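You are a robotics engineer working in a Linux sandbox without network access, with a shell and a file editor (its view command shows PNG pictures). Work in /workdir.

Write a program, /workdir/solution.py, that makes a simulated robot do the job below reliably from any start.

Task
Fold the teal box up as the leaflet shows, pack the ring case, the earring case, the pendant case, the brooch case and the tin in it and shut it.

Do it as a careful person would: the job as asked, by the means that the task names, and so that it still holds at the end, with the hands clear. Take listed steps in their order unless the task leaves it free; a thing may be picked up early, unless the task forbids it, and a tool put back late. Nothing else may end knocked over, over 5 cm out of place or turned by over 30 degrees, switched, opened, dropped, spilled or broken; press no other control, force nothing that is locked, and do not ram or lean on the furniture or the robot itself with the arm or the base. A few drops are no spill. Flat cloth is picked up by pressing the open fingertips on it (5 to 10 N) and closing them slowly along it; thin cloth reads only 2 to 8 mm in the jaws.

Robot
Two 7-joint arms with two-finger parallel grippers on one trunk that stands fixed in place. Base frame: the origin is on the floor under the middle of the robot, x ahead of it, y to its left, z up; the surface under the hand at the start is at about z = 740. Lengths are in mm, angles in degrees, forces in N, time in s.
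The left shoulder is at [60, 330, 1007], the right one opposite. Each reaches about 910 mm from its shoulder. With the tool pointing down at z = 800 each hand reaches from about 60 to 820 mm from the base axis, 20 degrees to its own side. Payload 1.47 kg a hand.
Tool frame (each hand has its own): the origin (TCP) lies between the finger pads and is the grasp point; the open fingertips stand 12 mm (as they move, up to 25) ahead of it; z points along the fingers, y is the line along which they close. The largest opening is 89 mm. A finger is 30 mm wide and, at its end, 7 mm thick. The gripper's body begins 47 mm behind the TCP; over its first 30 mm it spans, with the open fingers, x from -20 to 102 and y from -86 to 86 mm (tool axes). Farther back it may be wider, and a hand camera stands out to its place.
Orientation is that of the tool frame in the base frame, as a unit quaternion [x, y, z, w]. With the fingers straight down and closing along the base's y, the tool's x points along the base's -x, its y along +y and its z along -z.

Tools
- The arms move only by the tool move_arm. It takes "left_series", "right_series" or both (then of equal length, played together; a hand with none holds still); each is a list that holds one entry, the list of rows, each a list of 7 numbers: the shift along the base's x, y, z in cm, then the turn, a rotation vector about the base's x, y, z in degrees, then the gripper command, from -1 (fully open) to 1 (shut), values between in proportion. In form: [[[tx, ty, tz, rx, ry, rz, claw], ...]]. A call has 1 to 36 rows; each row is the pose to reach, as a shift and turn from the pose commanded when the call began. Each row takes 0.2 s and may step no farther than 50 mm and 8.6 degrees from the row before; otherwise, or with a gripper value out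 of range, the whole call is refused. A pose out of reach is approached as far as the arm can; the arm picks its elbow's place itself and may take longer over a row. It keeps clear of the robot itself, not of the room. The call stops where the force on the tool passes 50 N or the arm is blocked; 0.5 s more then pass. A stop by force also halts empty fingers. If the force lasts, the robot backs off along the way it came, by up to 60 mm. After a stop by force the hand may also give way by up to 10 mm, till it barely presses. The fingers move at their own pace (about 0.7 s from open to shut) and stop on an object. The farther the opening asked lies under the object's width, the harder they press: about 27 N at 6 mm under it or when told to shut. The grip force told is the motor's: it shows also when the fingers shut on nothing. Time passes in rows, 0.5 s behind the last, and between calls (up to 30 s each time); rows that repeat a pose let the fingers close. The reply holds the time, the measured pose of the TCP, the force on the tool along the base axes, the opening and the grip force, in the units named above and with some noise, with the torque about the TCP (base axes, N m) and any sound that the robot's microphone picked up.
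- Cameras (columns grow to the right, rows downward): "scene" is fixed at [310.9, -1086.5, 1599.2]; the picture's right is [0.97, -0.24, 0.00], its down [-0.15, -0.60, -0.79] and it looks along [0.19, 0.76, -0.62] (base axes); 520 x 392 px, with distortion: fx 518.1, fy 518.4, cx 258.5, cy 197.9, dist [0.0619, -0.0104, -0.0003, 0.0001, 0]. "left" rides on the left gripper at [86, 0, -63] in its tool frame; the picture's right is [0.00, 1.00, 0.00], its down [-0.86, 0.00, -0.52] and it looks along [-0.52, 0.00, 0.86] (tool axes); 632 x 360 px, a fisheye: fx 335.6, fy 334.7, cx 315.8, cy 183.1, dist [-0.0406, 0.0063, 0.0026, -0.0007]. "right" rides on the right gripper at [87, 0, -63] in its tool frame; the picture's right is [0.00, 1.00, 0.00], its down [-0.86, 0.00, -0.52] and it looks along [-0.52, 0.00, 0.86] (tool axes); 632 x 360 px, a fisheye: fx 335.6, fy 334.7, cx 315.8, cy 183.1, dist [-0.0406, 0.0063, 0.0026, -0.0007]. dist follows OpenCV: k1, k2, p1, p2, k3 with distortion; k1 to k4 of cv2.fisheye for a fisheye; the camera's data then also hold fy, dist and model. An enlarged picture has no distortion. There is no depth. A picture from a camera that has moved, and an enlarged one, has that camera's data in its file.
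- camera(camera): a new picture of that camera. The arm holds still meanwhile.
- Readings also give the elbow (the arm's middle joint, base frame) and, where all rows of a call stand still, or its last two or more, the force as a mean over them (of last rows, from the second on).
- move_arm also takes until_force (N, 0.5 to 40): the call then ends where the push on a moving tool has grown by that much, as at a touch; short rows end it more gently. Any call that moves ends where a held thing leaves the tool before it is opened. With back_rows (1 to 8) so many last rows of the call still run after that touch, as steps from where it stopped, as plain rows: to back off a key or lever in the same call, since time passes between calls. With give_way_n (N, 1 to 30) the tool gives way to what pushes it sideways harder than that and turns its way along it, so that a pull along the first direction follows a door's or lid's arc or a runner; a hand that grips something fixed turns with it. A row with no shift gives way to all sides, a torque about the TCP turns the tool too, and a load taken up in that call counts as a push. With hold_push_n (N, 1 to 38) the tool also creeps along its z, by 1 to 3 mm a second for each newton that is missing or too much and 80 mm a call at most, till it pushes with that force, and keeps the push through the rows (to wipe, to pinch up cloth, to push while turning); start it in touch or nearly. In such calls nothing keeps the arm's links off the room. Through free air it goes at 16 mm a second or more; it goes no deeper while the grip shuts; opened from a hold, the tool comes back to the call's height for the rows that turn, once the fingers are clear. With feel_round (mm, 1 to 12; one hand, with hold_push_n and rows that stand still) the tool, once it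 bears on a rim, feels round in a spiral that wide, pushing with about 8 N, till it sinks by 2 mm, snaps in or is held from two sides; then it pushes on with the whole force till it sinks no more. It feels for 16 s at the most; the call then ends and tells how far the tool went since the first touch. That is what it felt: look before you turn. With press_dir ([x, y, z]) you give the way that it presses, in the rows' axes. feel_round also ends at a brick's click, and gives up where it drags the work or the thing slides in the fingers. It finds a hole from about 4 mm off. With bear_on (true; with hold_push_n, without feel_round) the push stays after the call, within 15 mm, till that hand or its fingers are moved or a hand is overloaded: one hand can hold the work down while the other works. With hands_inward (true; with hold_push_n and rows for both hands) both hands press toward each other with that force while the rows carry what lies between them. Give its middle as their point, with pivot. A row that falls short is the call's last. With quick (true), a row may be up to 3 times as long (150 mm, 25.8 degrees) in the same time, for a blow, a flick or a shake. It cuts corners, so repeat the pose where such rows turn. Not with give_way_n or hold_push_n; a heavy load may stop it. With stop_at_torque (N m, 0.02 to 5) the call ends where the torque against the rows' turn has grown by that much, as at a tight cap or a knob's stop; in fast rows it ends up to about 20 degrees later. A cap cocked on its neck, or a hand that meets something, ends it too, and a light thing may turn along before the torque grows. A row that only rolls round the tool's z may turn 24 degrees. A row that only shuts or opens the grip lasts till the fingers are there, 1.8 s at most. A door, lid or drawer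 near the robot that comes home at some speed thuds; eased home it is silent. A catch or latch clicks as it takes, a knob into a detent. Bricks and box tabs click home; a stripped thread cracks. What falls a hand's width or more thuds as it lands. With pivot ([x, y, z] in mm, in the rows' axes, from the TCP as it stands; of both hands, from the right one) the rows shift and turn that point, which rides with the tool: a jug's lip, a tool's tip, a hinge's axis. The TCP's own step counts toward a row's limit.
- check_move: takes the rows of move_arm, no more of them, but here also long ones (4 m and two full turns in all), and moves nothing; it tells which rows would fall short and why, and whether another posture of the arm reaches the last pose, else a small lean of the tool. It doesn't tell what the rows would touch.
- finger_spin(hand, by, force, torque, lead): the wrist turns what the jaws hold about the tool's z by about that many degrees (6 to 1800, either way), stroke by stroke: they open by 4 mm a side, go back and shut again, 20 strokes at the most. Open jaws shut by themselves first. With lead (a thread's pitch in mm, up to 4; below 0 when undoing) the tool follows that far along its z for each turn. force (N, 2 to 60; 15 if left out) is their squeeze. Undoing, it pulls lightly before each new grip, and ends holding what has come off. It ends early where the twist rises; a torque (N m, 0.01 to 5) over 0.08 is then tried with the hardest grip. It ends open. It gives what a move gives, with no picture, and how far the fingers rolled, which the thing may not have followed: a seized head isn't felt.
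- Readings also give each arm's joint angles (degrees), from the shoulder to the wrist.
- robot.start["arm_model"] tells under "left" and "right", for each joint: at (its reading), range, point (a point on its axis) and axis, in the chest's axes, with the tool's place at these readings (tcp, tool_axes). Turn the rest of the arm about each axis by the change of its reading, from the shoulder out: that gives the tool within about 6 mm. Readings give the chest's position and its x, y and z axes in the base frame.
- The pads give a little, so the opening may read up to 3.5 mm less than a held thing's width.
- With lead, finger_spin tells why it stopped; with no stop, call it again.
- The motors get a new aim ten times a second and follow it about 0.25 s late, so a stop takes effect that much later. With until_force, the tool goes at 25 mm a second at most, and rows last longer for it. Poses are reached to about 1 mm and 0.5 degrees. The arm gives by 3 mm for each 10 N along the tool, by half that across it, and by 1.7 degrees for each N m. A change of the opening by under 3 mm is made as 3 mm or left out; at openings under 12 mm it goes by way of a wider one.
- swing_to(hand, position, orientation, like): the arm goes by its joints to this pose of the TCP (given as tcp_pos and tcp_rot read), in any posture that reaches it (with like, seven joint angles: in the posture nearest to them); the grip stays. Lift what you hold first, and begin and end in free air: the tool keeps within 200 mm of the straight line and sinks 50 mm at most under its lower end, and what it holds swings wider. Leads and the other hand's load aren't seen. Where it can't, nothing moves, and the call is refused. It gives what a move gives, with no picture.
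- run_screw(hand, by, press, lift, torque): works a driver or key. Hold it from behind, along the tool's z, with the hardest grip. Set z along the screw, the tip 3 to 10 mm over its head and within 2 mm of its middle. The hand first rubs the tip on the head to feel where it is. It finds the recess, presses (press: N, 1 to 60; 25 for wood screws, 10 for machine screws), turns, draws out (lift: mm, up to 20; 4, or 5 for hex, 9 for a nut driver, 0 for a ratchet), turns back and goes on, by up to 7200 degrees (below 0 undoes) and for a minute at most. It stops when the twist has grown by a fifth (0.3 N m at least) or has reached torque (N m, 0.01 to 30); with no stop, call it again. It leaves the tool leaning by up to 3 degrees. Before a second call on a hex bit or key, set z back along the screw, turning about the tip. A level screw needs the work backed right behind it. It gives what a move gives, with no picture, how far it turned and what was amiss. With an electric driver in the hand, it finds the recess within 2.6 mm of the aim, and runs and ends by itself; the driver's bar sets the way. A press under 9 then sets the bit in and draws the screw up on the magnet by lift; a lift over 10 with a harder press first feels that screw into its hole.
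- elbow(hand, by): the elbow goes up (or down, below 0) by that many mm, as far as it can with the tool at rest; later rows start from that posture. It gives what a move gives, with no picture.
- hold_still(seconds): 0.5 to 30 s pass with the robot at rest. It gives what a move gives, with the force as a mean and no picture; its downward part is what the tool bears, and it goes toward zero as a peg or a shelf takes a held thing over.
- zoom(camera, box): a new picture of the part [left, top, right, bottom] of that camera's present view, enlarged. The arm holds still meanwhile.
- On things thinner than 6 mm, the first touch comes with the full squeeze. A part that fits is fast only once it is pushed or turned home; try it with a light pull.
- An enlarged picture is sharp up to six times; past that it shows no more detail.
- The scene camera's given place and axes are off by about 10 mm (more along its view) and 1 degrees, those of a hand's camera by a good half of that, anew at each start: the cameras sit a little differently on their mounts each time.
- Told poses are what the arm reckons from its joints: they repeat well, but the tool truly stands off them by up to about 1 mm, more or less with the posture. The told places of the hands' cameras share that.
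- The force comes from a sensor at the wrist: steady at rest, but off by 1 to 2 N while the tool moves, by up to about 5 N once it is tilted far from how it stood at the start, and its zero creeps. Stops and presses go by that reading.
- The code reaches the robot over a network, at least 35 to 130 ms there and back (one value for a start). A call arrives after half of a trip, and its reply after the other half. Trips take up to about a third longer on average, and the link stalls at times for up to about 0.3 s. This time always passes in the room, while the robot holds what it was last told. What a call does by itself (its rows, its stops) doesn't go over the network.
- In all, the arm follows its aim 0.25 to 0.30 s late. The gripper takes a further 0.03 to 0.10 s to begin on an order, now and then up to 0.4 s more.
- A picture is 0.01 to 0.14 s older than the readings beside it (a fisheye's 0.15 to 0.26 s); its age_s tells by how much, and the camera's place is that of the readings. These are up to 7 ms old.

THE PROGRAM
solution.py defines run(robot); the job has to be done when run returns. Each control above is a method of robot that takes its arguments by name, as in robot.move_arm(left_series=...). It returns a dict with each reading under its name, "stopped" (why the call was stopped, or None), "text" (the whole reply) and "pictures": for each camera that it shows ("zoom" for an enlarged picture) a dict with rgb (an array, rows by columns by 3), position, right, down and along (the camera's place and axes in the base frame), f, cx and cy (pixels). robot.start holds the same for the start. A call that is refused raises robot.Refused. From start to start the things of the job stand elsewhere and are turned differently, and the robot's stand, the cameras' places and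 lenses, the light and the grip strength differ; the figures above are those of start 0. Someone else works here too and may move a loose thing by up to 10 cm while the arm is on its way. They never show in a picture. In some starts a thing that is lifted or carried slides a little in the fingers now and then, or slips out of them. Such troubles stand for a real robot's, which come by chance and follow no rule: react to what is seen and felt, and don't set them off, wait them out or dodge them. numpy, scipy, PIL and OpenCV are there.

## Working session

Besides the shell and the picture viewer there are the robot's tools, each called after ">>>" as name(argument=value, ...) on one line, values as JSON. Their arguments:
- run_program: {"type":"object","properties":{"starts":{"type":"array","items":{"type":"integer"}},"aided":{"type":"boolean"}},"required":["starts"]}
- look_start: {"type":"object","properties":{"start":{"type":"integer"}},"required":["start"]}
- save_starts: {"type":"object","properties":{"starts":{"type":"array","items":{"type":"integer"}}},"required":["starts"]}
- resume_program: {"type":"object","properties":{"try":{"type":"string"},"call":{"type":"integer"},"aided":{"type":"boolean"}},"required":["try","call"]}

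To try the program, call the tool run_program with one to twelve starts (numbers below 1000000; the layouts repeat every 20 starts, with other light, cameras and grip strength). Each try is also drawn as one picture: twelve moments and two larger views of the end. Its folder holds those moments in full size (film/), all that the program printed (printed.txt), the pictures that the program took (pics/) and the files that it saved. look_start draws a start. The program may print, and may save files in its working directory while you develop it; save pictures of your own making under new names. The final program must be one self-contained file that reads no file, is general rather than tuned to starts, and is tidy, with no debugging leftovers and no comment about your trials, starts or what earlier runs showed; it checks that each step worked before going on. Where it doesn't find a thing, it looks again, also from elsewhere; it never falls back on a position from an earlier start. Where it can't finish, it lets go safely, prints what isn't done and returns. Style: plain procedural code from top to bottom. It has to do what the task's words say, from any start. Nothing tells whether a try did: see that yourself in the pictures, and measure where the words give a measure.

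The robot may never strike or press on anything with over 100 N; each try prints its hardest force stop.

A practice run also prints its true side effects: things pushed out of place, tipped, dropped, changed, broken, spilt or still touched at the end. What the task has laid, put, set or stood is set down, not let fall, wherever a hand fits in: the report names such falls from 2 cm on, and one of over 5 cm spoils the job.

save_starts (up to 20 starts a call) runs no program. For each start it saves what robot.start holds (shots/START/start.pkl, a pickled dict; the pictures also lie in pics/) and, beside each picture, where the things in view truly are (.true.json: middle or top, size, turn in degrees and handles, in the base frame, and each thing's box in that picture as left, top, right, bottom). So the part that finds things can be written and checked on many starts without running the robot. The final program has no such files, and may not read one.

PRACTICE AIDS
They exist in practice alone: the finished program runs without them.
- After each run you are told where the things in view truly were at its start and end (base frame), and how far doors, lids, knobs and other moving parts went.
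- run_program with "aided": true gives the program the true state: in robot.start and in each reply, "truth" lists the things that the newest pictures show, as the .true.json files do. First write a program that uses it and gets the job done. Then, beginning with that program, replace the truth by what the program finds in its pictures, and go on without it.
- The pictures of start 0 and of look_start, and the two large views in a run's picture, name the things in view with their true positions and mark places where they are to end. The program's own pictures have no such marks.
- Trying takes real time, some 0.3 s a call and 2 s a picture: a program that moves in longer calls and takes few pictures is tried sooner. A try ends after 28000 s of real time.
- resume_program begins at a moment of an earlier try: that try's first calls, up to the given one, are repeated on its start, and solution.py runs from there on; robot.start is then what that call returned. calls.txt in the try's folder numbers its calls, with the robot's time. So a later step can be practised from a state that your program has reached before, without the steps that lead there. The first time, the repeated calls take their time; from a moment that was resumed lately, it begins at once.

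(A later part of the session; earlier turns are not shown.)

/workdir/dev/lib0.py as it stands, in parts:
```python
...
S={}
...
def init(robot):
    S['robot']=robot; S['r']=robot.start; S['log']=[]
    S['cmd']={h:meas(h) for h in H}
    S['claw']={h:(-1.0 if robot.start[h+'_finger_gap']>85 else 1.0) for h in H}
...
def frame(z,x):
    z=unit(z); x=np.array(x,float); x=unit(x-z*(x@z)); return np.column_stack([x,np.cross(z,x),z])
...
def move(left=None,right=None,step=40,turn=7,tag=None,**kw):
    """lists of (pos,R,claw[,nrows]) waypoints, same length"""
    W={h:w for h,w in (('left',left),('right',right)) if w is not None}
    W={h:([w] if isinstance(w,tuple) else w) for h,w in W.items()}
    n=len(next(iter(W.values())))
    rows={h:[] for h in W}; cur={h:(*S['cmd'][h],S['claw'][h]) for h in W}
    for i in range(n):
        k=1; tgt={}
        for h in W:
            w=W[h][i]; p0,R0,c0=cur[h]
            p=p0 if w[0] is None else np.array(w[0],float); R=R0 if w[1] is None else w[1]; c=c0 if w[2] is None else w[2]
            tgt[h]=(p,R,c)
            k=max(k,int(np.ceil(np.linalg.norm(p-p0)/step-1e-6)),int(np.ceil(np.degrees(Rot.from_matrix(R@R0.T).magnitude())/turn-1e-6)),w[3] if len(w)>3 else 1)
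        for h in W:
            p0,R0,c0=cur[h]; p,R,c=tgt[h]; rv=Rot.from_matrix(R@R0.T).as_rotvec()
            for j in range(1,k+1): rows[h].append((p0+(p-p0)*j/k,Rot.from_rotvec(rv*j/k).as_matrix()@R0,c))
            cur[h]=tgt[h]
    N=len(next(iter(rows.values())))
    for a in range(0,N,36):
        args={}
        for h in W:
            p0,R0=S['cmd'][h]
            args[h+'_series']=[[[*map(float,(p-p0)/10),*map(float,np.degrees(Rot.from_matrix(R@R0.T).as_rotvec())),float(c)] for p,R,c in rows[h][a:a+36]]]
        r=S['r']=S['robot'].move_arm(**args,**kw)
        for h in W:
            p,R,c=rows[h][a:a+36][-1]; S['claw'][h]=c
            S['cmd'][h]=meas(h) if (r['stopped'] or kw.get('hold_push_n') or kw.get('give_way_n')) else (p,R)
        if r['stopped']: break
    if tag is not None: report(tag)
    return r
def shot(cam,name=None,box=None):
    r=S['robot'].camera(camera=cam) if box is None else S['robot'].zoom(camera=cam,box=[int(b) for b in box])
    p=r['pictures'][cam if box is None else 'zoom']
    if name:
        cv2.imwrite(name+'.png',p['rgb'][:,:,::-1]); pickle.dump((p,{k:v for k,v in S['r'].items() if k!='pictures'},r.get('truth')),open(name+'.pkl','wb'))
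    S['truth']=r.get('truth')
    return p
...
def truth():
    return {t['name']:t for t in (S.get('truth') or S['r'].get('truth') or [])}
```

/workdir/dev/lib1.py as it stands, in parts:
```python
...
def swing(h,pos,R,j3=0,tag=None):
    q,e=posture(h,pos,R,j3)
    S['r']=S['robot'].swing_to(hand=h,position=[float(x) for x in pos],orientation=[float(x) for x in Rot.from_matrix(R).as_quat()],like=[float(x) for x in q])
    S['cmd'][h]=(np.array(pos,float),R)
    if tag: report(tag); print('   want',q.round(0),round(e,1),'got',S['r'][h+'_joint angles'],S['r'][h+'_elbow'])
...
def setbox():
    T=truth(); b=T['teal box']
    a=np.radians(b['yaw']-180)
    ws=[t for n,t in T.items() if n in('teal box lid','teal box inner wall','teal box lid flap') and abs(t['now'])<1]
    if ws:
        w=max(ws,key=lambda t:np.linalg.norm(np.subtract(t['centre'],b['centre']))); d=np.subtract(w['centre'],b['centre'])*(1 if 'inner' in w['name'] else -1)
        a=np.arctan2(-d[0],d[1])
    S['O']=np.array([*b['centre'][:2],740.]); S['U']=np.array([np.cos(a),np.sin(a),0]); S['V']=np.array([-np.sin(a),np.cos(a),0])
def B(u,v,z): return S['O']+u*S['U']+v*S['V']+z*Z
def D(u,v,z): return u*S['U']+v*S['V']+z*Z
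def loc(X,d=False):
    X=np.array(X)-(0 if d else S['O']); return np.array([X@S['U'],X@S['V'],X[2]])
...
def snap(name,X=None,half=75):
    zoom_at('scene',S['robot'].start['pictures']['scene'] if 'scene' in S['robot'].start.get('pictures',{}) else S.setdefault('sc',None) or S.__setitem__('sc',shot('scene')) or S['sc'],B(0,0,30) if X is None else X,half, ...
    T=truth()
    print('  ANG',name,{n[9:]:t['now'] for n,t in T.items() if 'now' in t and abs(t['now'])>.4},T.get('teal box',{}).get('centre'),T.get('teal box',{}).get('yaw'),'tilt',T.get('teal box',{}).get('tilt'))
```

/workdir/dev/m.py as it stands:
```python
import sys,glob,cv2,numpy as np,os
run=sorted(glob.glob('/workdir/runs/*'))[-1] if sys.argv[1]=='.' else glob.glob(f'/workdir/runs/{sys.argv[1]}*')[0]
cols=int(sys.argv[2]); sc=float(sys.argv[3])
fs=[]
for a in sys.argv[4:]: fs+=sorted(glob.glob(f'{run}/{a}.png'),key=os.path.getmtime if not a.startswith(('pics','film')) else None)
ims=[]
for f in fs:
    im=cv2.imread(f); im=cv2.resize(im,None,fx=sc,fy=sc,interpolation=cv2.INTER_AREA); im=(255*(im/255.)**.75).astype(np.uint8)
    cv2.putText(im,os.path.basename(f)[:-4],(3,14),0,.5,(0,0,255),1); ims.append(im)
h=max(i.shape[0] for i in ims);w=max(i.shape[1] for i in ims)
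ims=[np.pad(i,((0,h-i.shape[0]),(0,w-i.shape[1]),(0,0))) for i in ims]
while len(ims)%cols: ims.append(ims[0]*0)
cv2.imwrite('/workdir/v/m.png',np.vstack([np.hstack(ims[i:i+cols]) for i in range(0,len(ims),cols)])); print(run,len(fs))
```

```bash
cd /workdir; cat $(ls -d runs/* | tail -1)/printed.txt | cut -c1-220; python3 dev/m.py . 4 .75 s0 s8 s20 s40 s60 s90 rel rel2
```

```text
[L] t=6.5 stop=None | l p=[542.6, 164.6, 940.0] F=[0.1, 0.1, -0.6] gap=88.9 | r p=[433.5, -160.5, 1039.6] F=[0.1, -0.1, 0.0] gap=88.9
   want [ 12.   7.   0. 115.  23.  57. 147.] 0.0 got [13.6, 6.9, -1.9, 115.3, 23.2, 56.7, 146.7] [144.8, 311.0, 1292.2]
[R] t=12.8 stop=None | l p=[542.9, 164.8, 940.1] F=[-0.1, 0.0, -0.3] gap=88.9 | r p=[414.0, -39.1, 940.0] F=[-0.3, -0.5, -0.6] gap=88.9
   want [ 42.  -5.   0. 130.  -9.  49. 141.] 0.0 got [48.0, -5.2, -5.8, 129.4, -9.7, 49.2, 140.5] [80.9, -314.9, 1303.9]
[touch] t=15.9 l tcp=[19.7 69.8 29.9] F=[-0.3  0.5  0.6] gap=0.0 stopped in row 1 (left hand): the force on the tool changed by as much as was asked; the commanded pose now lies on the row's line, as far along as the too
[bear] t=17.4 l tcp=[21.2 68.6 29. ] F=[-3.7  3.3 11.2] gap=0.0 
time: 17.4
left_tcp_pos: [560.3, 82.5, 769.0]
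left_tcp_rot: [0.274, 0.947, -0.163, 0.039]
left_contact_force: [-3.5, 3.5, 11.2]
left_mean force: [-2.92, 2.9, 9.14]
left_still pressing with: 12
left_moment: [0.05, 0.19, -0.02]
left_finger_gap: 0.0
left_grasp_force: 20.7
left_joint angles: [17.0, 30.7, 5.3, 112.8, 28.8, 33.7, 145.4]
left_elbow: [245.0, 269.0, 1231.9]
right_tcp_pos: [409.0, -18.9, 769.9]
right_tcp_rot: [-0.687, 0.722, -0.062, 0.059]
right_contact_force: [-0.3, -0.4, -0.7]
right_mean force: [-0.2, -0.45, -0.67]
right_moment: [0.04, -0.06, 0.03]
right_finger_gap: 88.9
right_grasp_force: 0.2
right_joint angles: [43.9, 16.9, -1.2, 134.9, -17.7, 22.3, 151.6]
right_elbow: [158.0, -236.9, 1272.1]
left joints allow a turn about the tool's z of: [360.0, -40.0]
chest position: [-0.1, -0.1, 1007.0]
chest axes: [[1.0, 0.0, 0.0003], [0.0, 1.0, 0.0], [-0.0003, 0.0, 1.0]]
[] t=18.2 r tcp=[-124.4  -40.    28.8] F=[-0.3 -0.4 -0.7] gap=88.9 
[table] t=20.1 r tcp=[-125.2  -39.8   20.1] F=[-0.2 -0.5 -0.7] gap=88.9 stopped in row 7 (right hand): the force on the tool changed by as much as was asked; the commanded pose now lies on the row's line, as far along as
[table] t=21.1 r tcp=[-125.1  -39.8   20.2] F=[-0.4 -0.5 -0.7] gap=88.9 
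[free] t=22.1 r tcp=[-125.1  -39.8   20.2] F=[-0.2 -0.5 -0.6] gap=88.9 
[-166.93199984  -39.83233559    0.54496306]
[edge] t=23.8 r tcp=[-120.3  -39.4   20.3] F=[-0.3 -0.5 -0.8] gap=88.9 stopped in row 6 (right hand): the force on the tool changed by as much as was asked; the commanded pose now lies on the row's line, as far along as 
[edge] t=24.9 r tcp=[-120.3  -39.3   20.4] F=[-0.2 -0.4 -0.9] gap=88.9 
[] t=24.9 l tcp=[21.3 68.5 28.9] F=[-3.4  3.2 11. ] gap=0.0 
corner [-162.04649197  -39.40594045    0.75496306]
  ANG s0 {} [536.0, 15.0, 741.0] 177.0 tilt 0
[a0] t=26.4 r tcp=[-119.9  -40.8   20.6] F=[-0.2 -0.6 -0.6] gap=88.9 
[a2] t=27.8 r tcp=[-120.1  -40.9   21.8] F=[-0.3 -0.5 -1. ] gap=88.9 
[a4] t=29.2 r tcp=[-119.5  -40.4   23.3] F=[-0.2 -0.6 -0.8] gap=88.9 
[a8] t=30.6 r tcp=[-118.7  -40.5   26.9] F=[-0.1 -0.4 -1.1] gap=88.9 
  ANG s8 {} [536.0, 15.0, 741.0] 177.0 tilt 0
[a12] t=32.2 r tcp=[-118.2  -40.    30.2] F=[-0.1 -0.6 -1.1] gap=88.9 
[a16] t=33.6 r tcp=[-116.7  -40.2   33.6] F=[-0.2 -0.5 -1.1] gap=88.9 
[a20] t=35.0 r tcp=[-115.7  -39.8   36.9] F=[-0.2 -0.5 -1. ] gap=88.9 
  ANG s20 {} [536.0, 15.0, 741.0] 177.0 tilt 0
[a25] t=36.5 r tcp=[-112.9  -40.6   40.3] F=[-0.1 -0.5 -0.9] gap=88.9 
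[a30] t=38.0 r tcp=[-110.5  -40.4   44.3] F=[ 0.  -0.5 -1.1] gap=88.9 
[a40] t=39.4 r tcp=[-104.8  -40.3   50.5] F=[-0.3 -0.4 -0.9] gap=88.9 
  ANG s40 {} [537.0, 15.0, 741.0] 177.0 tilt 0
[a50] t=40.9 r tcp=[-98.1 -40.7  56.2] F=[-0.2 -0.4 -0.8] gap=88.9 
[a60] t=42.4 r tcp=[-89.3 -40.3  60.9] F=[-0.3 -0.4 -1. ] gap=88.9 
  ANG s60 {} [537.0, 15.0, 741.0] 177.0 tilt 0
[a70] t=43.9 r tcp=[-79.8 -40.5  63. ] F=[-0.3 -0.4 -0.9] gap=88.9 
[a80] t=45.3 r tcp=[-70.1 -40.3  63.8] F=[-0.2 -0.4 -0.8] gap=88.9 
[a90] t=46.9 r tcp=[-59.7 -40.8  63.5] F=[-0.2 -0.6 -0.9] gap=88.9 
  ANG s90 {} [537.0, 15.0, 741.0] 177.0 tilt 0
  ANG rel {} [537.0, 15.0, 741.0] 177.0 tilt 0
  ANG rel2 {} [537.0, 15.0, 741.0] 177.0 tilt 0
/workdir/runs/005_start0 8
```

```bash
cd /workdir; cat >> dev/lib1.py <<'E'
def print(*a,**k):
    with open('log.txt','a') as f: f.write(' '.join(str(x) for x in a)+'\n')
def mf(h): return np.array(S['r'].get(h+'_mean force',S['r'][h+'_contact_force']))
def rep(h,tag=''):
    r=S['r']; print(f"[{tag}] t={r['time']} {h[0]} tcp={loc(r[h+'_tcp_pos']).round(1)} F={loc(mf(h)-S.get('F0'+h,0),1).round(1)} gap={r[h+'_finger_gap']}",(r['stopped'] or '')[:70])
def go(h,p,R=None,c=None,n=1,settle=2,**kw):
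    return move(**{h:[(p,R,c,n)]+[(None,None,None,settle)]*(settle>0)},**kw)
def zero(h):
    move(**{h:[(None,None,None,3)]}); S['F0'+h]=mf(h)
def force(h): return mf(h)-S.get('F0'+h,0)
np.set_printoptions(suppress=True,linewidth=200)
E
cat > dev/e2.py <<'E'
def run(robot):
    init(robot); setbox()
    RL=frame(D(0,-.35,-1),D(-1,.6,0))
    swing('left',B(0,150,200),RL,0)
    th=np.radians(8)
    z=D(np.sin(th),0,-np.cos(th)); RR=frame(z,D(0,-1,0))
    swing('right',B(-120,-60,200),RR,0)
    move(left=[(B(20,70,60),RL,1),(B(20,70,34),RL,1)],right=[(B(-125,-40,80),RR,-1),(B(-125,-40,30),RR,-1)])
    move(left=[(None,None,1,8)],hold_push_n=15,bear_on=True); rep('left','bear')
    y=D(np.cos(th),0,np.sin(th))
    off=-44.5*y+12*z   # pad corner from tcp
    h='right'
    go(h,B(-164,-40,4)-off); zero(h)
    for zz in np.arange(3,-4,-.5):
        go(h,B(-164,-40,zz)-off); rep(h,f'z{zz}')
        if force(h)[2]>3: break
    zz+=force(h)[2]*.3+.1
    go(h,B(-164,-40,zz)-off); rep(h,f'z{zz}')
    for uu in np.arange(-162,-150,.5):
        go(h,B(uu,-40,zz)-off); rep(h,f'u{uu}')
        if loc(force(h),1)[0]<-6: break
    snap('s0',B(-100,0,30),50)
    for a in (1,2,4,6,8,12,16,20,25,30,40,50,60,70,80,90):
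        r=58
        ar=np.radians(a)
        cc=B(uu+r*(1-np.cos(ar))+(min(a,30)/30)*1.5,-40,zz+r*np.sin(ar)-a/90*15)
        go(h,cc-off,n=2); rep('right',f'a{a}')
        if a in(8,20,40,60,90): snap(f's{a}',B(-100,0,30),50)
    move(right=(S['cmd']['right'][0]+D(-45,0,0),RR,-1,6)); snap('rel',B(-100,0,30),50)
    robot.hold_still(seconds=5); snap('rel2',B(-100,0,30),50)
E
cat dev/lib0.py dev/lib1.py dev/e2.py > solution.py; cat > dev/L <<'E'
#!/bin/bash
cat $(ls -d /workdir/runs/${1}* | tail -1)/log.txt | cut -c1-${2:-230}
E
chmod +x dev/L
```

```text
(no output)
```

>>> run_program(starts=[0], aided=true)

```text
start 0: the program ran to its end; ended at 88 s after 62 calls; force stops 0; side effects: order box is still touched; picture: runs/006_start0/film.png
truly, at the start (base frame, mm): teal box middle [536.0, 15.0, 741.0], turned 177.0 degrees; ring case middle [496.0, 320.0, 756.0], turned 15.0 degrees; teal box inside top [536.0, 14.0, 743.0], turned 177.0 degrees; earring case middle [749.0, 296.0, 753.0], turned 25.0 degrees; pendant case middle [498.0, 411.0, 753.0], turned 91.0 degrees; brooch case middle [573.0, -449.0, 754.0], turned -118.0 degrees; tin middle [664.0, -342.0, 752.0], turned 113.0 degrees; teal box inner wall middle [544.0, 190.0, 741.0], turned to -0.0 degrees (shut 90.0, open 0.0); teal box wall top middle [542.0, 158.0, 741.0], turned to -0.0 degrees (shut 90.0, open 0.0); teal box right front ear middle [410.0, 129.0, 741.0], turned to -0.0 degrees (shut 90.0, open 0.0); teal box front wall middle [541.0, 126.0, 741.0], turned to -0.0 degrees (shut 90.0, open 0.0); teal box right lid wing middle [407.0, -199.0, 741.0], turned to 0.0 degrees (shut 90.0, open 0.0); teal box right back ear middle [401.0, -86.0, 741.0],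 turned to 0.0 degrees (shut 90.0, open 0.0); teal box lid middle [526.0, -201.0, 741.0], turned to 0.0 degrees (shut 90.0, open 0.0); teal box back wall middle [531.0, -95.0, 741.0], turned to -0.0 degrees (shut 90.0, open 0.0); teal box left front ear middle [671.0, 117.0, 741.0], turned to -0.0 degrees (shut 90.0, open 0.0)
truly, at the end (base frame, mm): teal box middle [541.0, 13.0, 741.0], turned 178.0 degrees; ring case middle [496.0, 320.0, 756.0], turned 15.0 degrees; teal box inside top [541.0, 11.0, 743.0], turned 178.0 degrees; earring case middle [749.0, 296.0, 753.0], turned 25.0 degrees; pendant case middle [498.0, 411.0, 753.0], turned 91.0 degrees; brooch case middle [573.0, -449.0, 754.0], turned -118.0 degrees; tin middle [664.0, -342.0, 752.0], turned 113.0 degrees; teal box front wall middle [545.0, 123.0, 742.0], turned to 0.0 degrees (shut 90.0, open 0.0); teal box right side middle [410.0, 18.0, 742.0], turned to 0.1 degrees (shut 90.0, open 0.0); teal box wall top middle [546.0, 156.0, 742.0], turned to -0.0 degrees (shut 90.0, open 0.0); teal box right back ear middle [406.0, -90.0, 742.0], turned to 0.0 degrees (shut 90.0, open 0.0); teal box inner wall middle [547.0, 188.0, 742.0], turned to -0.0 degrees (shut 90.0, open 0.0); teal box left front ear middle [675.0, 115.0, 742.0], turned to 0.0 degrees (shut 90.0, open 0.0); teal box left side middle [671.0, 8.0, 742.0], turned to 0.0 degrees (shut 90.0, open 0.0); teal box back wall middle [536.0, -98.0, 741.0], turned to -0.0 degrees (shut 90.0, open 0.0); teal box right front ear middle [414.0, 125.0, 742.0], turned to 0.0 degrees (shut 90.0, open 0.0)
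truly, parts that move: teal box inner wall turns from 90 (shut) to 0 (open) degrees: -0 at the start, -0 to -0 on the way, -0 at the end; teal box wall top turns from 90 (shut) to 0 (open) degrees: -0 at the start, -0 to -0 on the way, -0 at the end; teal box right front ear turns from 90 (shut) to 0 (open) degrees: -0 at the start, -0 to -0 on the way, 0 at the end; teal box front wall turns from 90 (shut) to 0 (open) degrees: -0 at the start, -0 to -0 on the way, 0 at the end; teal box right lid wing turns from 90 (shut) to 0 (open) degrees: 0 at the start, 0 to 0 on the way, 0 at the end; teal box right back ear turns from 90 (shut) to 0 (open) degrees: 0 at the start, 0 to 0 on the way, 0 at the end; teal box lid turns from 90 (shut) to 0 (open) degrees: 0 at the start, 0 to 0 on the way, 0 at the end; teal box back wall turns from 90 (shut) to 0 (open) degrees: -0 at the start, -0 to -0 on the way, -0 at the end
```

```bash
cd /workdir; dev/L; python3 dev/m.py . 4 .75 s0 s8 s20 s40 s60 s90 rel rel2
```

```text
[bear] t=17.0 l tcp=[22.3 67.  28.5] F=[-3.1  3.6 11.5] gap=0.0 
[z3.0] t=21.0 r tcp=[-121.8  -40.4   21.1] F=[ 0.   0.1 -0. ] gap=88.9 
[z2.5] t=22.2 r tcp=[-121.8  -40.4   21.2] F=[0.  0.1 0. ] gap=88.9 
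[z2.0] t=23.4 r tcp=[-122.2  -40.4   20.4] F=[0.1 0.1 0. ] gap=88.9 
[z1.5] t=24.6 r tcp=[-122.4  -40.3   19.6] F=[ 0.1  0.1 -0. ] gap=88.9 
[z1.0] t=25.9 r tcp=[-122.3  -40.3   19.7] F=[ 0.   0.1 -0. ] gap=88.9 
[z0.5] t=27.1 r tcp=[-122.4  -40.3   18.9] F=[ 0.1 -0.   0.3] gap=88.9 
[z0.0] t=28.3 r tcp=[-122.4  -40.3   18.9] F=[0.1 0.1 0.3] gap=88.9 
[z-0.5] t=29.6 r tcp=[-122.   -40.3   18.7] F=[-1.2  0.2  2.1] gap=88.9 
[z-1.0] t=30.8 r tcp=[-122.   -40.4   18.6] F=[-1.   0.   3.3] gap=88.9 
[z0.09899999999999998] t=32.0 r tcp=[-122.2  -40.5   18.9] F=[0.3 0.2 0.9] gap=88.9 
[u-162.0] t=33.2 r tcp=[-120.8  -39.6   18.6] F=[-1.2 -0.1  2.2] gap=88.9 
[u-161.5] t=34.5 r tcp=[-120.1  -39.9   18.7] F=[ 0.3 -0.1  0.3] gap=88.9 
[u-161.0] t=35.7 r tcp=[-119.6  -40.    18.5] F=[-1.2  0.3  2.1] gap=88.9 
[u-160.5] t=36.9 r tcp=[-118.8  -40.1   18.7] F=[ 0.2 -0.1  0.4] gap=88.9 
[u-160.0] t=38.1 r tcp=[-118.5  -40.1   18.5] F=[-1.2  0.1  2.1] gap=88.9 
[u-159.5] t=39.4 r tcp=[-117.5  -39.4   18.9] F=[-0.2 -0.1  0.5] gap=88.9 
[u-159.0] t=40.6 r tcp=[-117.2  -39.3   18.7] F=[-1.2  0.1  2. ] gap=88.9 
[u-158.5] t=41.8 r tcp=[-117.1  -39.4   18.7] F=[-1.2  0.5  2.1] gap=88.9 
[u-158.0] t=43.0 r tcp=[-116.3  -39.8   18.8] F=[ 0.1 -0.1  0.3] gap=88.9 
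[u-157.5] t=44.3 r tcp=[-116.   -39.8   18.6] F=[-1.2  0.2  2. ] gap=88.9 
[u-157.0] t=45.5 r tcp=[-115.7  -40.    19. ] F=[-1.6  0.4  0.5] gap=88.9 
[u-156.5] t=46.7 r tcp=[-115.7  -39.9   19. ] F=[-1.8 -0.2  0.1] gap=88.9 
[u-156.0] t=48.0 r tcp=[-115.3  -39.7   18.8] F=[-4.2 -1.9  2.5] gap=88.9 
[u-155.5] t=49.2 r tcp=[-115.3  -39.7   18.8] F=[-4.2 -2.   2.5] gap=88.9 
[u-155.0] t=50.4 r tcp=[-114.7  -39.7   18.6] F=[-5.2 -2.   1.6] gap=88.9 
[u-154.5] t=51.6 r tcp=[-114.6  -39.7   18.6] F=[-5.1 -2.   1.6] gap=88.9 
[u-154.0] t=52.9 r tcp=[-114.3  -39.8   18.6] F=[-5.5 -2.   1.6] gap=88.9 
[u-153.5] t=54.1 r tcp=[-114.1  -39.9   18.6] F=[-5.8 -2.1  1.7] gap=88.9 
[u-153.0] t=55.3 r tcp=[-114.1  -39.9   18.6] F=[-5.8 -2.1  1.7] gap=88.9 
[u-152.5] t=56.5 r tcp=[-113.2  -40.1   18.6] F=[-6.2 -2.1  1.8] gap=88.9 
  ANG s0 {} [540.0, 13.0, 741.0] 178.0 tilt 0
[a1] t=58.1 r tcp=[-113.2  -40.1   18.6] F=[-6.1 -2.1  1.8] gap=88.9 
[a2] t=59.5 r tcp=[-112.9  -40.3   18.7] F=[-5.2 -1.8  0. ] gap=88.9 
[a4] t=60.9 r tcp=[-112.4  -40.6   20.5] F=[-5.  -1.5 -0.6] gap=88.9 
[a6] t=62.4 r tcp=[-112.3  -40.6   20.9] F=[-5.6 -2.7 -0.6] gap=88.9 
[a8] t=63.8 r tcp=[-112.3  -40.6   22.7] F=[-5.6 -2.5 -0.9] gap=88.9 
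  ANG s8 {'right side': 4.0} [540.0, 13.0, 742.0] 178.0 tilt 0
[a12] t=65.3 r tcp=[-108.   -39.3   28.7] F=[-2.5 -0.7 -0.8] gap=88.9 
[a16] t=66.7 r tcp=[-107.8  -39.8   31.6] F=[-0.   0.2 -0.1] gap=88.9 
[a20] t=68.2 r tcp=[-105.8  -39.3   35.1] F=[-0.   0.1 -0.1] gap=88.9 
  ANG s20 {} [541.0, 13.0, 741.0] 178.0 tilt 0
[a25] t=69.7 r tcp=[-104.  -40.   38.] F=[ 0.   0.1 -0.1] gap=88.9 
[a30] t=71.1 r tcp=[-101.2  -39.8   42.5] F=[-0.1  0.1 -0.1] gap=88.9 
[a40] t=72.5 r tcp=[-95.  -40.   48.9] F=[-0.1  0.1 -0.1] gap=88.9 
  ANG s40 {} [541.0, 13.0, 741.0] 178.0 tilt 0
[a50] t=74.0 r tcp=[-88.4 -39.7  54.5] F=[ 0.   0.1 -0.1] gap=88.9 
[a60] t=75.5 r tcp=[-79.8 -40.2  58.7] F=[-0.1  0.1 -0.1] gap=88.9 
  ANG s60 {} [541.0, 13.0, 741.0] 178.0 tilt 0
[a70] t=77.0 r tcp=[-70.3 -39.4  61.3] F=[ 0.   0.1 -0. ] gap=88.9 
[a80] t=78.4 r tcp=[-60.9 -39.7  61.9] F=[-0.1  0.2 -0. ] gap=88.9 
[a90] t=79.8 r tcp=[-50.9 -39.3  61.3] F=[-0.   0.2  0. ] gap=88.9 
  ANG s90 {} [541.0, 13.0, 741.0] 178.0 tilt 0
  ANG rel {} [541.0, 13.0, 741.0] 178.0 tilt 0
  ANG rel2 {} [541.0, 13.0, 741.0] 178.0 tilt 0
/workdir/runs/006_start0 8
```

```bash
cd /workdir; cat > dev/e3.py <<'E'
def ang(n):
    shot('scene'); T=truth(); return T.get('teal box '+n,{}).get('now'),T['teal box']['centre']
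def run(robot):
    init(robot); setbox()
    RL=frame(D(0,-.3,-1),D(-1,.6,0))
    swing('left',B(0,150,200),RL,0)
    swing('right',B(-120,-60,200),frame(-Z,D(0,-1,0)),0)
    move(left=[(B(10,60,60),RL,1),(B(10,60,32),RL,1)])
    move(left=[(None,None,1,10)],hold_push_n=30,bear_on=True,press_dir=[0,0,-1]); rep('left','bear')
    h='right'
    for name,th,claw,side in [('pad3',3,-1,'pad'),('out0',0,1,'out'),('out5',5,1,'out'),('out-5',-5,1,'out'),('edge0',0,1,'edge'),('edge10',10,1,'edge'),('edge-10',-10,1,'edge')]:
        shot('scene'); setbox()
        def pose(u,zz,t):
            t=np.radians(t); z=D(np.sin(t),0,-np.cos(t)); y=D(np.cos(t),0,np.sin(t))
            if side=='edge': R=frame(z,-y); off=15*y+23*z
            else: R=frame(z,D(0,-1,0)); off=(-44.5*y+12*z) if side=='pad' else (7*y+23*z)
            return B(u,-40,zz)-off,R,claw
        move(right=[(S['cmd'][h][0]+Z*20,None,None),pose(-166,30,th),pose(-166,7,th)]); zero(h)
        for zz in np.arange(5,-4,-1.):
            go(h,*pose(-166,zz,th))
            if force(h)[2]>2: break
        rep(h,f'{name} z{zz}')
        zz+=force(h)[2]*.3-.6
        for uu in np.arange(-162,-148,1.5):
            go(h,*pose(uu,zz,th))
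            if loc(force(h),1)[0]<-8: break
        rep(h,f'u{uu}')
        for a in (5,10,15,20):
            ar=np.radians(a)
            go(h,*pose(uu+58*(1-np.cos(ar)),zz+58*np.sin(ar),th),settle=0); rep(h,f'  a{a}'); print('      ',ang('right side'))
        move(right=[pose(uu,zz+5,th),pose(uu-10,zz+5,th)]); print('   released',ang('right side'))
E
cat dev/lib0.py dev/lib1.py dev/e3.py > solution.py
```

```text
(no output)
```

>>> run_program(starts=[0], aided=true)

```text
start 0: the program ran to its end; ended at 215 s after 209 calls; force stops 0; side effects: order box is still touched; picture: runs/007_start0/film.png
truly, at the start (base frame, mm): teal box middle [536.0, 15.0, 741.0], turned 177.0 degrees; ring case middle [496.0, 320.0, 756.0], turned 15.0 degrees; teal box inside top [536.0, 14.0, 743.0], turned 177.0 degrees; earring case middle [749.0, 296.0, 753.0], turned 25.0 degrees; pendant case middle [498.0, 411.0, 753.0], turned 91.0 degrees; brooch case middle [573.0, -449.0, 754.0], turned -118.0 degrees; tin middle [664.0, -342.0, 752.0], turned 113.0 degrees; teal box inner wall middle [544.0, 190.0, 741.0], turned to -0.0 degrees (shut 90.0, open 0.0); teal box wall top middle [542.0, 158.0, 741.0], turned to -0.0 degrees (shut 90.0, open 0.0); teal box right front ear middle [410.0, 129.0, 741.0], turned to -0.0 degrees (shut 90.0, open 0.0); teal box front wall middle [541.0, 126.0, 741.0], turned to -0.0 degrees (shut 90.0, open 0.0); teal box right lid wing middle [407.0, -199.0, 741.0], turned to 0.0 degrees (shut 90.0, open 0.0); teal box right back ear middle [401.0, -86.0, 741.0], turned to 0.0 degrees (shut 90.0, open 0.0); teal box lid middle [526.0, -201.0, 741.0], turned to 0.0 degrees (shut 90.0, open 0.0); teal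 box back wall middle [531.0, -95.0, 741.0], turned to -0.0 degrees (shut 90.0, open 0.0); teal box left front ear middle [671.0, 117.0, 741.0], turned to -0.0 degrees (shut 90.0, open 0.0)
truly, at the end (base frame, mm): teal box middle [546.0, 13.0, 741.0], turned 179.0 degrees; ring case middle [496.0, 320.0, 756.0], turned 15.0 degrees; teal box inside top [546.0, 11.0, 743.0], turned 179.0 degrees; earring case middle [749.0, 296.0, 753.0], turned 25.0 degrees; pendant case middle [498.0, 411.0, 753.0], turned 91.0 degrees; brooch case middle [573.0, -449.0, 754.0], turned -118.0 degrees; tin middle [664.0, -342.0, 752.0], turned 113.0 degrees; teal box front wall middle [548.0, 123.0, 742.0], turned to 0.0 degrees (shut 90.0, open 0.0); teal box right side middle [415.0, 15.0, 742.0], turned to 0.0 degrees (shut 90.0, open 0.0); teal box wall top middle [549.0, 156.0, 742.0], turned to -0.0 degrees (shut 90.0, open 0.0); teal box right back ear middle [413.0, -93.0, 742.0], turned to 0.0 degrees (shut 90.0, open 0.0); teal box inner wall middle [549.0, 188.0, 742.0], turned to -0.0 degrees (shut 90.0, open 0.0); teal box left front ear middle [678.0, 118.0, 742.0], turned to 0.0 degrees (shut 90.0, open 0.0); teal box left side middle [677.0, 10.0, 742.0], turned to 0.0 degrees (shut 90.0, open 0.0); teal box right front ear middle [418.0, 123.0, 742.0], turned to 0.0 degrees (shut 90.0, open 0.0); teal box back wall middle [544.0, -98.0, 741.0], turned to 0.0 degrees (shut 90.0, open 0.0)
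truly, parts that move: teal box inner wall turns from 90 (shut) to 0 (open) degrees: -0 at the start, -0 to -0 on the way, -0 at the end; teal box wall top turns from 90 (shut) to 0 (open) degrees: -0 at the start, -0 to -0 on the way, -0 at the end; teal box right front ear turns from 90 (shut) to 0 (open) degrees: -0 at the start, -0 to -0 on the way, 0 at the end; teal box front wall turns from 90 (shut) to 0 (open) degrees: -0 at the start, -0 to -0 on the way, 0 at the end; teal box right lid wing turns from 90 (shut) to 0 (open) degrees: 0 at the start, 0 to 0 on the way, 0 at the end; teal box right back ear turns from 90 (shut) to 0 (open) degrees: 0 at the start, 0 to 0 on the way, 0 at the end; teal box lid turns from 90 (shut) to 0 (open) degrees: 0 at the start, 0 to 0 on the way, 0 at the end; teal box back wall turns from 90 (shut) to 0 (open) degrees: -0 at the start, -0 to -0 on the way, 0 at the end
```

```bash
cd /workdir; dev/L | sed -e ':a;N;$!ba;s/\n      //g;s/gap=[0-9.]*//g;s/t=[0-9.]* //g'
```

```text
[bear] l tcp=[12.5 59.3 28.3] F=[-8.   4.1 24. ]  
[pad3 z-1.0] r tcp=[-122.8  -39.9   14.3] F=[ 0.2 -0.8  2.5]  
[u-151.5] r tcp=[-112.6  -40.5   14. ] F=[-9.3 -2.4  5.8]  
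[  a5] r tcp=[-111.4  -41.7   16.5] F=[-5.5 -0.1 -0.6]   (2.1, [542.0, 14.0, 741.0])
[  a10] r tcp=[-110.9  -41.5   21.8] F=[-5.  -0.4 -1.4]   (7.2, [542.0, 14.0, 741.0])
[  a15] r tcp=[-109.7  -41.5   25.8] F=[-5.2 -0.8 -1.9]   (-0.0, [543.0, 14.0, 741.0])
[  a20] r tcp=[-104.8  -40.4   33.1] F=[ 0.  -0.2 -0.2]   (0.0, [543.0, 14.0, 741.0])
   released (0.0, [543.0, 14.0, 741.0])
[out0 z-1.0] r tcp=[-172.4  -39.7   24.2] F=[-0.8 -0.4  4.2]  
[u-154.5] r tcp=[-165.9  -40.5   23.9] F=[-8.6 -0.1  5.5]  
[  a5] r tcp=[-164.7  -41.2   25.1] F=[-6.3 -0.  -0.3]   (1.1, [544.0, 13.0, 741.0])
[  a10] r tcp=[-164.1  -41.6   30.4] F=[-5.6  0.3 -1.3]   (6.2, [544.0, 13.0, 741.0])
[  a15] r tcp=[-163.2  -41.5   34.8] F=[-6.1 -0.8 -1.7]   (10.6, [544.0, 13.0, 741.0])
[  a20] r tcp=[-157.6  -40.1   42.3] F=[ 0.1  0.1 -0.1]   (0.1, [544.0, 13.0, 741.0])
   released (0.1, [544.0, 13.0, 741.0])
[out5 z0.0] r tcp=[-174.3  -40.3   24.2] F=[ 0.4 -1.3  4.4]  
[u-148.5] r tcp=[-158.2  -38.2   26.6] F=[-4.6  0.1  8.9]  
[  a5] r tcp=[-156.8  -40.2   27.4] F=[-0.1  0.  -0.1]   (-0.0, [545.0, 13.0, 741.0])
[  a10] r tcp=[-156.4  -40.2   33. ] F=[-0.1  0.2 -0.2]   (-0.0, [545.0, 13.0, 741.0])
[  a15] r tcp=[-155.2  -39.8   38.1] F=[ 0.   0.1 -0.1]   (-0.0, [545.0, 13.0, 741.0])
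[  a20] r tcp=[-153.4  -39.6   42.9] F=[ 0.2 -0.1 -0.2]   (-0.0, [545.0, 13.0, 741.0])
   released (-0.0, [545.0, 13.0, 741.0])
[out-5 z-1.0] r tcp=[-170.7  -39.1   24.4] F=[-1.5 -0.9  4.7]  
[u-154.5] r tcp=[-164.1  -39.5   24.5] F=[-9.9 -1.1  6.5]  
[  a5] r tcp=[-163.7  -39.7   26.4] F=[-6.4  0.4 -0.6]   (2.0, [545.0, 13.0, 741.0])
[  a10] r tcp=[-163.3  -40.1   30.6] F=[-6.8  0.1 -1. ]   (6.3, [545.0, 13.0, 741.0])
[  a15] r tcp=[-162.1  -40.4   35.3] F=[-6.8 -0.2 -1.4]   (10.7, [545.0, 13.0, 741.0])
[  a20] r tcp=[-160.7  -40.8   39.6] F=[-6.8 -1.2 -2. ]   (14.6, [546.0, 13.0, 741.0])
   released (0.0, [546.0, 13.0, 741.0])
[edge0 z-3.0] r tcp=[-180.5  -40.4   41.1] F=[ 0.  -0.1  0.1]  
[u-148.5] r tcp=[-163.1  -39.6   41. ] F=[ 0.1 -0.1  0.1]  
[  a5] r tcp=[-162.8  -40.1   45.7] F=[ 0.1 -0.1  0. ]   (0.0, [546.0, 13.0, 741.0])
[  a10] r tcp=[-162.3  -39.7   50.5] F=[ 0.2 -0.   0. ]   (0.0, [546.0, 13.0, 741.0])
[  a15] r tcp=[-161.   -39.6   55.9] F=[ 0.2 -0.  -0.1]   (0.0, [546.0, 13.0, 741.0])
[  a20] r tcp=[-159.3  -40.3   60.3] F=[ 0.2 -0.  -0.1]   (0.0, [546.0, 13.0, 741.0])
   released (0.0, [546.0, 13.0, 741.0])
[edge10 z-3.0] r tcp=[-174.7  -40.4   56.5] F=[-0.   0.   0.1]  
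[u-148.5] r tcp=[-156.7  -40.    55.7] F=[-0.1 -0.1  0.1]  
[  a5] r tcp=[-156.1  -39.6   60.9] F=[-0.2  0.  -0. ]   (0.0, [546.0, 13.0, 741.0])
[  a10] r tcp=[-155.9  -39.8   66.1] F=[-0.1  0.  -0. ]   (0.0, [546.0, 13.0, 741.0])
[  a15] r tcp=[-155.1  -39.3   70.9] F=[ 0.1 -0.2  0.1]   (0.0, [546.0, 13.0, 741.0])
[  a20] r tcp=[-153.4  -39.1   75.5] F=[-0.2  0.   0.1]   (0.0, [546.0, 13.0, 741.0])
   released (0.0, [546.0, 13.0, 741.0])
[edge-10 z-3.0] r tcp=[-166.6  -39.3   62. ] F=[0.1 0.1 0. ]  
[u-148.5] r tcp=[-148.6  -38.3   61. ] F=[ 0.1 -0.1 -0.1]  
[  a5] r tcp=[-148.4  -38.7   66.5] F=[ 0.2 -0.1 -0.2]   (0.0, [546.0, 13.0, 741.0])
[  a10] r tcp=[-148.1  -38.8   71.6] F=[-0.2  0.1 -0.1]   (0.0, [546.0, 13.0, 741.0])
[  a15] r tcp=[-146.5  -39.3   76.1] F=[ 0.3 -0.2 -0.2]   (0.0, [546.0, 13.0, 741.0])
[  a20] r tcp=[-145.3  -38.9   80.5] F=[ 0.1  0.  -0.1]   (0.0, [546.0, 13.0, 741.0])
   released (0.0, [546.0, 13.0, 741.0])
```

```bash
cd /workdir; python3 - <<'E'
s=open('dev/lib0.py').read()
s=s.replace("        if r['stopped']: break\n","""        for ln in r['text'].split('\\n'):
            if not ln.startswith(('time','left_','right_','chest','left joints','right joints','stops so','stopped in')) and ln.strip(): print('   TXT',ln[:200])
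        if r['stopped']: break
""")
open('dev/lib0.py','w').write(s)
E
cat > dev/e4.py <<'E'
def ang(n):
    shot('scene'); T=truth(); return T.get('teal box '+n,{}).get('now'),T['teal box']['centre'],T['teal box']['tilt']
def run(robot):
    init(robot); setbox()
    RL=frame(D(0,-.3,-1),D(0,1,0))
    swing('left',B(0,150,200),RL,0)
    swing('right',B(-120,-60,200),frame(-Z,D(0,-1,0)),0)
    move(left=[(B(10,60,60),RL,1),(B(10,60,32),RL,1)])
    move(left=[(None,None,1,12)],hold_push_n=35,bear_on=True,press_dir=[0,0,-1]); rep('left','bear')
    h='right'
    def pose(u,zz,t):
        t=np.radians(t); z=D(np.sin(t),0,-np.cos(t)); y=D(np.cos(t),0,np.sin(t))
        return B(u,-30,zz)-(7*y+25*z),frame(z,D(0,-1,0)),1
    for top,th in ((30,-3),(45,-3)):
        shot('scene'); setbox()
        if abs(truth()['teal box right side']['now'])>1: break
        move(right=[(S['cmd'][h][0]+Z*20,None,None),pose(-166,30,th),pose(-166,4,th)]); zero(h)
        for zz in np.arange(2,-4,-1.):
            go(h,*pose(-166,zz,th))
            if force(h)[2]>2: break
        rep(h,f'z{zz}')
        zz+=force(h)[2]*.3-.6
        for uu in np.arange(-159,-140,2):
            go(h,*pose(uu,zz,th)); rep(h,f'u{uu}')
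            if loc(force(h),1)[0]<-16: break
        def arc(a):
            ar=np.radians(a); pre=uu+159.5-3
            return pose(uu+58*(1-np.cos(ar))-pre*(1-np.cos(ar)),zz+1+(58-pre)*np.sin(ar),th)
        move(right=[arc(a) for a in np.linspace(0,top,6)[1:]]); rep(h,f'  a{top}'); rep('left'); print('      ',ang('right side'))
        p=S['cmd'][h][0]
        go(h,p+D(-15,0,3),n=4); print('   released',ang('right side'))
        robot.hold_still(seconds=10); print('   later',ang('right side'))
    snap('s1',B(-100,0,30),50)
    shot('scene'); setbox()
    a0=truth()['teal box right side']['now']
    if a0<8: return
    # ramp finger under the edge
    th=35
    move(right=[pose(-175,40,th),pose(-175,9,th),pose(-150,9,th)]); rep(h,'under'); print(ang('right side'))
    for top in (50,70,90,110,130):
        def arc(a,r=45):
            ar=np.radians(a); return pose(-101.5-r*np.cos(ar)-1.5*np.sin(ar),1.5+r*np.sin(ar)-1.5*np.cos(ar),th+max(0,a-90)*.5)
        a0=truth()['teal box right side']['now']
        move(right=[arc(a) for a in np.arange(max(a0-10,20),top-20,10)] or [arc(20)])
        for a in (top-20,top-10,top):
            go(h,*arc(a)); rep(h,f'a{a}'); print('      ',ang('right side'))
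        move(right=[arc(a) for a in np.arange(top,max(top-70,10),-10)]); rep(h,'back'); print('   released',ang('right side'))
    robot.hold_still(seconds=20); print('   later',ang('right side'))
    snap('s2',B(-100,0,30),50)
E
cat dev/lib0.py dev/lib1.py dev/e4.py > solution.py
```

```text
(no output)
```

>>> run_program(starts=[0], aided=true)

```text
start 0: the program ran to its end; ended at 146 s after 100 calls; force stops 1, the hardest at 67 N; side effects: order box is still touched; picture: runs/008_start0/film.png
truly, at the start (base frame, mm): teal box middle [536.0, 15.0, 741.0], turned 177.0 degrees; ring case middle [496.0, 320.0, 756.0], turned 15.0 degrees; teal box inside top [536.0, 14.0, 743.0], turned 177.0 degrees; earring case middle [749.0, 296.0, 753.0], turned 25.0 degrees; pendant case middle [498.0, 411.0, 753.0], turned 91.0 degrees; brooch case middle [573.0, -449.0, 754.0], turned -118.0 degrees; tin middle [664.0, -342.0, 752.0], turned 113.0 degrees; teal box inner wall middle [544.0, 190.0, 741.0], turned to -0.0 degrees (shut 90.0, open 0.0); teal box wall top middle [542.0, 158.0, 741.0], turned to -0.0 degrees (shut 90.0, open 0.0); teal box right front ear middle [410.0, 129.0, 741.0], turned to -0.0 degrees (shut 90.0, open 0.0); teal box front wall middle [541.0, 126.0, 741.0], turned to -0.0 degrees (shut 90.0, open 0.0); teal box right lid wing middle [407.0, -199.0, 741.0], turned to 0.0 degrees (shut 90.0, open 0.0); teal box right back ear middle [401.0, -86.0, 741.0], turned to 0.0 degrees (shut 90.0, open 0.0); teal box lid middle [526.0, -201.0, 741.0], turned to 0.0 degrees (shut 90.0, open 0.0); teal box back wall middle [531.0, -95.0, 741.0], turned to -0.0 degrees (shut 90.0, open 0.0); teal box left front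 ear middle [671.0, 117.0, 741.0], turned to -0.0 degrees (shut 90.0, open 0.0)
truly, at the end (base frame, mm): teal box middle [576.0, 18.0, 741.0], turned -177.0 degrees; ring case middle [496.0, 320.0, 756.0], turned 15.0 degrees; teal box inside top [576.0, 17.0, 743.0], turned -177.0 degrees; earring case middle [749.0, 296.0, 753.0], turned 25.0 degrees; pendant case middle [498.0, 411.0, 753.0], turned 91.0 degrees; brooch case middle [573.0, -449.0, 754.0], turned -118.0 degrees; tin middle [669.0, -345.0, 752.0], turned 107.0 degrees; teal box front wall middle [570.0, 129.0, 742.0], turned to 0.8 degrees (shut 90.0, open 0.0); teal box right side middle [450.0, 11.0, 757.0], turned to 31.2 degrees (shut 90.0, open 0.0); teal box wall top middle [568.0, 161.0, 742.0], turned to -0.0 degrees (shut 90.0, open 0.0); teal box right back ear middle [456.0, -96.0, 757.0], turned to 0.0 degrees (shut 90.0, open 0.0); teal box inner wall middle [566.0, 193.0, 743.0], turned to -0.0 degrees (shut 90.0, open 0.0); teal box right front ear middle [444.0, 118.0, 757.0], turned to 0.0 degrees (shut 90.0, open 0.0); teal box left front ear middle [700.0, 133.0, 742.0], turned to 0.9 degrees (shut 90.0, open 0.0); teal box left side middle [707.0, 26.0, 742.0], turned to 0.9 degrees (shut 90.0, open 0.0); teal box back wall middle [583.0, -92.0, 742.0], turned to 0.0 degrees (shut 90.0, open 0.0)
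truly, parts that move: teal box inner wall turns from 90 (shut) to 0 (open) degrees: -0 at the start, -0 to -0 on the way, -0 at the end; teal box wall top turns from 90 (shut) to 0 (open) degrees: -0 at the start, -0 to -0 on the way, -0 at the end; teal box right front ear turns from 90 (shut) to 0 (open) degrees: -0 at the start, -0 to -0 on the way, 0 at the end; teal box front wall turns from 90 (shut) to 0 (open) degrees: -0 at the start, -0 to 1 on the way, 0.8 at the end; teal box right lid wing turns from 90 (shut) to 0 (open) degrees: 0 at the start, 0 to 0 on the way, 0 at the end; teal box right back ear turns from 90 (shut) to 0 (open) degrees: 0 at the start, 0 to 0 on the way, 0 at the end; teal box lid turns from 90 (shut) to 0 (open) degrees: 0 at the start, 0 to 0 on the way, 0 at the end; teal box back wall turns from 90 (shut) to 0 (open) degrees: -0 at the start, -1.4 to -0 on the way, 0 at the end
```

```bash
cd /workdir; dev/L | sed -e ':a;N;$!ba;s/\n      //g;s/gap=[0-9.]*//g;s/t=[0-9.]* //g'
```

```text
[bear] l tcp=[13.3 59.  30.2] F=[-10.6   4.8  29.3]  
[z-3.0] r tcp=[-171.5  -30.    24.1] F=[-0.1 -1.6  5.8]  
[u-159] r tcp=[-165.8  -29.9   24.1] F=[-2.6  0.2  4.8]  
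[u-157] r tcp=[-164.5  -29.8   24.3] F=[-3.2  0.2  4.9]  
[u-155] r tcp=[-164.1  -29.8   24.3] F=[-5.8  0.1  5.9]  
[u-153] r tcp=[-162.8  -29.7   24.2] F=[-8.9 -1.7  7.6]  
[u-151] r tcp=[-161.5  -29.8   24.3] F=[-10.4  -1.9   8.1]  
[u-149] r tcp=[-160.6  -29.9   24.1] F=[-11.1  -2.1   8.5]  
[u-147] r tcp=[-159.7  -30.1   24.4] F=[-12.4  -2.2   9.1]  
[u-145] r tcp=[-158.6  -30.1   24.4] F=[-14.   -3.6  10.5]  
[u-143] r tcp=[-157.6  -29.8   24.4] F=[-15.2  -3.4  11.2]  
[u-141] r tcp=[-156.2  -30.    24.3] F=[-16.2  -3.3  11.8]  
[  a30] r tcp=[-148.6  -33.    40.3] F=[-10.7  -3.1  -1. ]  
[] l tcp=[19.2 60.  30.3] F=[-0.9  2.6 34.2]   (15.7, [550.0, 13.0, 741.0], 0)
   released (0.0, [550.0, 13.0, 741.0], 0)
   later (0.0, [550.0, 13.0, 741.0], 0)
[z-1.0] r tcp=[-171.6  -30.    24.3] F=[-0.3 -0.5  2.2]  
[u-159] r tcp=[-165.4  -29.5   24.4] F=[-2.4 -0.3  2.8]  
[u-157] r tcp=[-165.2  -29.6   24.4] F=[-5.2 -0.1  3.7]  
[u-155] r tcp=[-164.9  -29.6   24.4] F=[-8.8 -1.6  5.9]  
[u-153] r tcp=[-164.4  -29.5   24. ] F=[-11.6  -1.2   7.1]  
[u-151] r tcp=[-164.1  -29.5   24. ] F=[-13.9  -2.7   8.9]  
[u-149] r tcp=[-163.9  -29.5   24.3] F=[-16.6  -2.6  10. ]  
[  a45] r tcp=[-147.5  -31.7   59.8] F=[-14.2  -4.7   6.7]  
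[] l tcp=[10.  60.  30.3] F=[ 0.5  2.  34.6]   (38.5, [553.0, 13.0, 741.0], 0)
   released (14.4, [553.0, 13.0, 741.0], 0)
   later (14.4, [553.0, 13.0, 741.0], 0)
  ANG s1 {'right side': 14.4} [553.0, 13.0, 741.0] -180.0 tilt 0
[under] r tcp=[-173.5  -30.6   24.2] F=[-8.5 -4.7 -1.3]  
(12.7, [554.0, 13.0, 741.0], 0)
[a30] r tcp=[-166.5  -31.8   38.4] F=[-15.1  -7.1   2.3]   (27.6, [555.0, 13.0, 741.0], 0)
[a40] r tcp=[-162.2  -31.6   45.8] F=[-15.5  -6.3   3.6]   (36.1, [555.0, 13.0, 741.0], 0)
[a50] r tcp=[-156.4  -31.4   52.6] F=[-16.1  -7.    6.8]   (45.1, [555.0, 13.0, 741.0], 0)
[back] r tcp=[-169.4  -31.7   31.2] F=[-14.4  -6.8   1.8]  
   released (20.1, [555.0, 13.0, 741.0], 0)
[a50] r tcp=[-156.   -31.6   53. ] F=[-15.7  -7.2   6.9]   (45.5, [556.0, 13.0, 741.0], 0)
[a60] r tcp=[-148.9  -31.4   59. ] F=[-14.7  -7.6   9.6]   (54.8, [556.0, 13.0, 741.0], 0)
[a70] r tcp=[-140.7  -31.1   64. ] F=[-13.   -8.1  12.4]   (64.5, [556.0, 13.0, 741.0], 0)
[back] r tcp=[-169.1  -31.7   31.2] F=[-14.2  -6.2   2.7]  
   released (20.2, [556.0, 13.0, 741.0], 0)
[a70] r tcp=[-140.1  -31.9   60.5] F=[-9.5 -4.9  5.9]  stopped in row 3 (right hand): the force on the tool passed its limit  (53.7, [565.0, 14.0, 743.0], 1)
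[a80] r tcp=[-131.2  -29.1   62.5] F=[-2.3 -3.  -4.4]   (56.7, [571.0, 17.0, 743.0], 1)
[a90] r tcp=[-123.6  -28.7   63.2] F=[-2.4 -2.8 -4.3]   (59.0, [576.0, 19.0, 743.0], 1)
[back] r tcp=[-162.3  -27.8   39.9] F=[-0.5 -1.8 -2.9]  
   released (31.2, [576.0, 18.0, 741.0], 0)
[a90] r tcp=[-123.7  -28.    64.1] F=[-0.5 -1.8 -3. ]   (31.2, [576.0, 18.0, 741.0], 0)
[a100] r tcp=[-116.9  -28.    62.6] F=[-0.4 -1.8 -3.1]   (31.2, [576.0, 18.0, 741.0], 0)
[a110] r tcp=[-110.8  -28.2   58.1] F=[-0.4 -2.  -3.5]   (31.2, [576.0, 18.0, 741.0], 0)
[back] r tcp=[-152.4  -28.3   52.9] F=[-0.5 -1.9 -3.1]  
   released (31.2, [576.0, 18.0, 741.0], 0)
[a110] r tcp=[-111.2  -27.9   58.5] F=[-0.4 -2.  -3.4]   (31.2, [576.0, 18.0, 741.0], 0)
[a120] r tcp=[-104.9  -27.9   53.3] F=[-0.4 -2.1 -3.7]   (31.2, [576.0, 18.0, 741.0], 0)
[a130] r tcp=[-99.  -28.1  47.1] F=[-0.4 -2.2 -3.9]   (31.2, [576.0, 18.0, 741.0], 0)
[back] r tcp=[-139.6  -28.8   61.2] F=[-0.5 -1.9 -2.9]  
   released (31.2, [576.0, 18.0, 741.0], 0)
   later (31.2, [576.0, 18.0, 741.0], 0)
  ANG s2 {'front wall': 0.8, 'right side': 31.2, 'left front ear': 0.9, 'left side': 0.9} [576.0, 18.0, 741.0] -177.0 tilt 0
```

```bash
cd /workdir; ls runs dev; python3 dev/m.py . 3 .8 s1 s2 'film/0[5-8]*'
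```

```text
dev:
L
e1.py
e2.py
e3.py
e4.py
lib0.py
lib1.py
m.py
rect.py

runs:
002_start7
004_start0
005_start0
006_start0
007_start0
008_start0
/workdir/runs/008_start0 6
```

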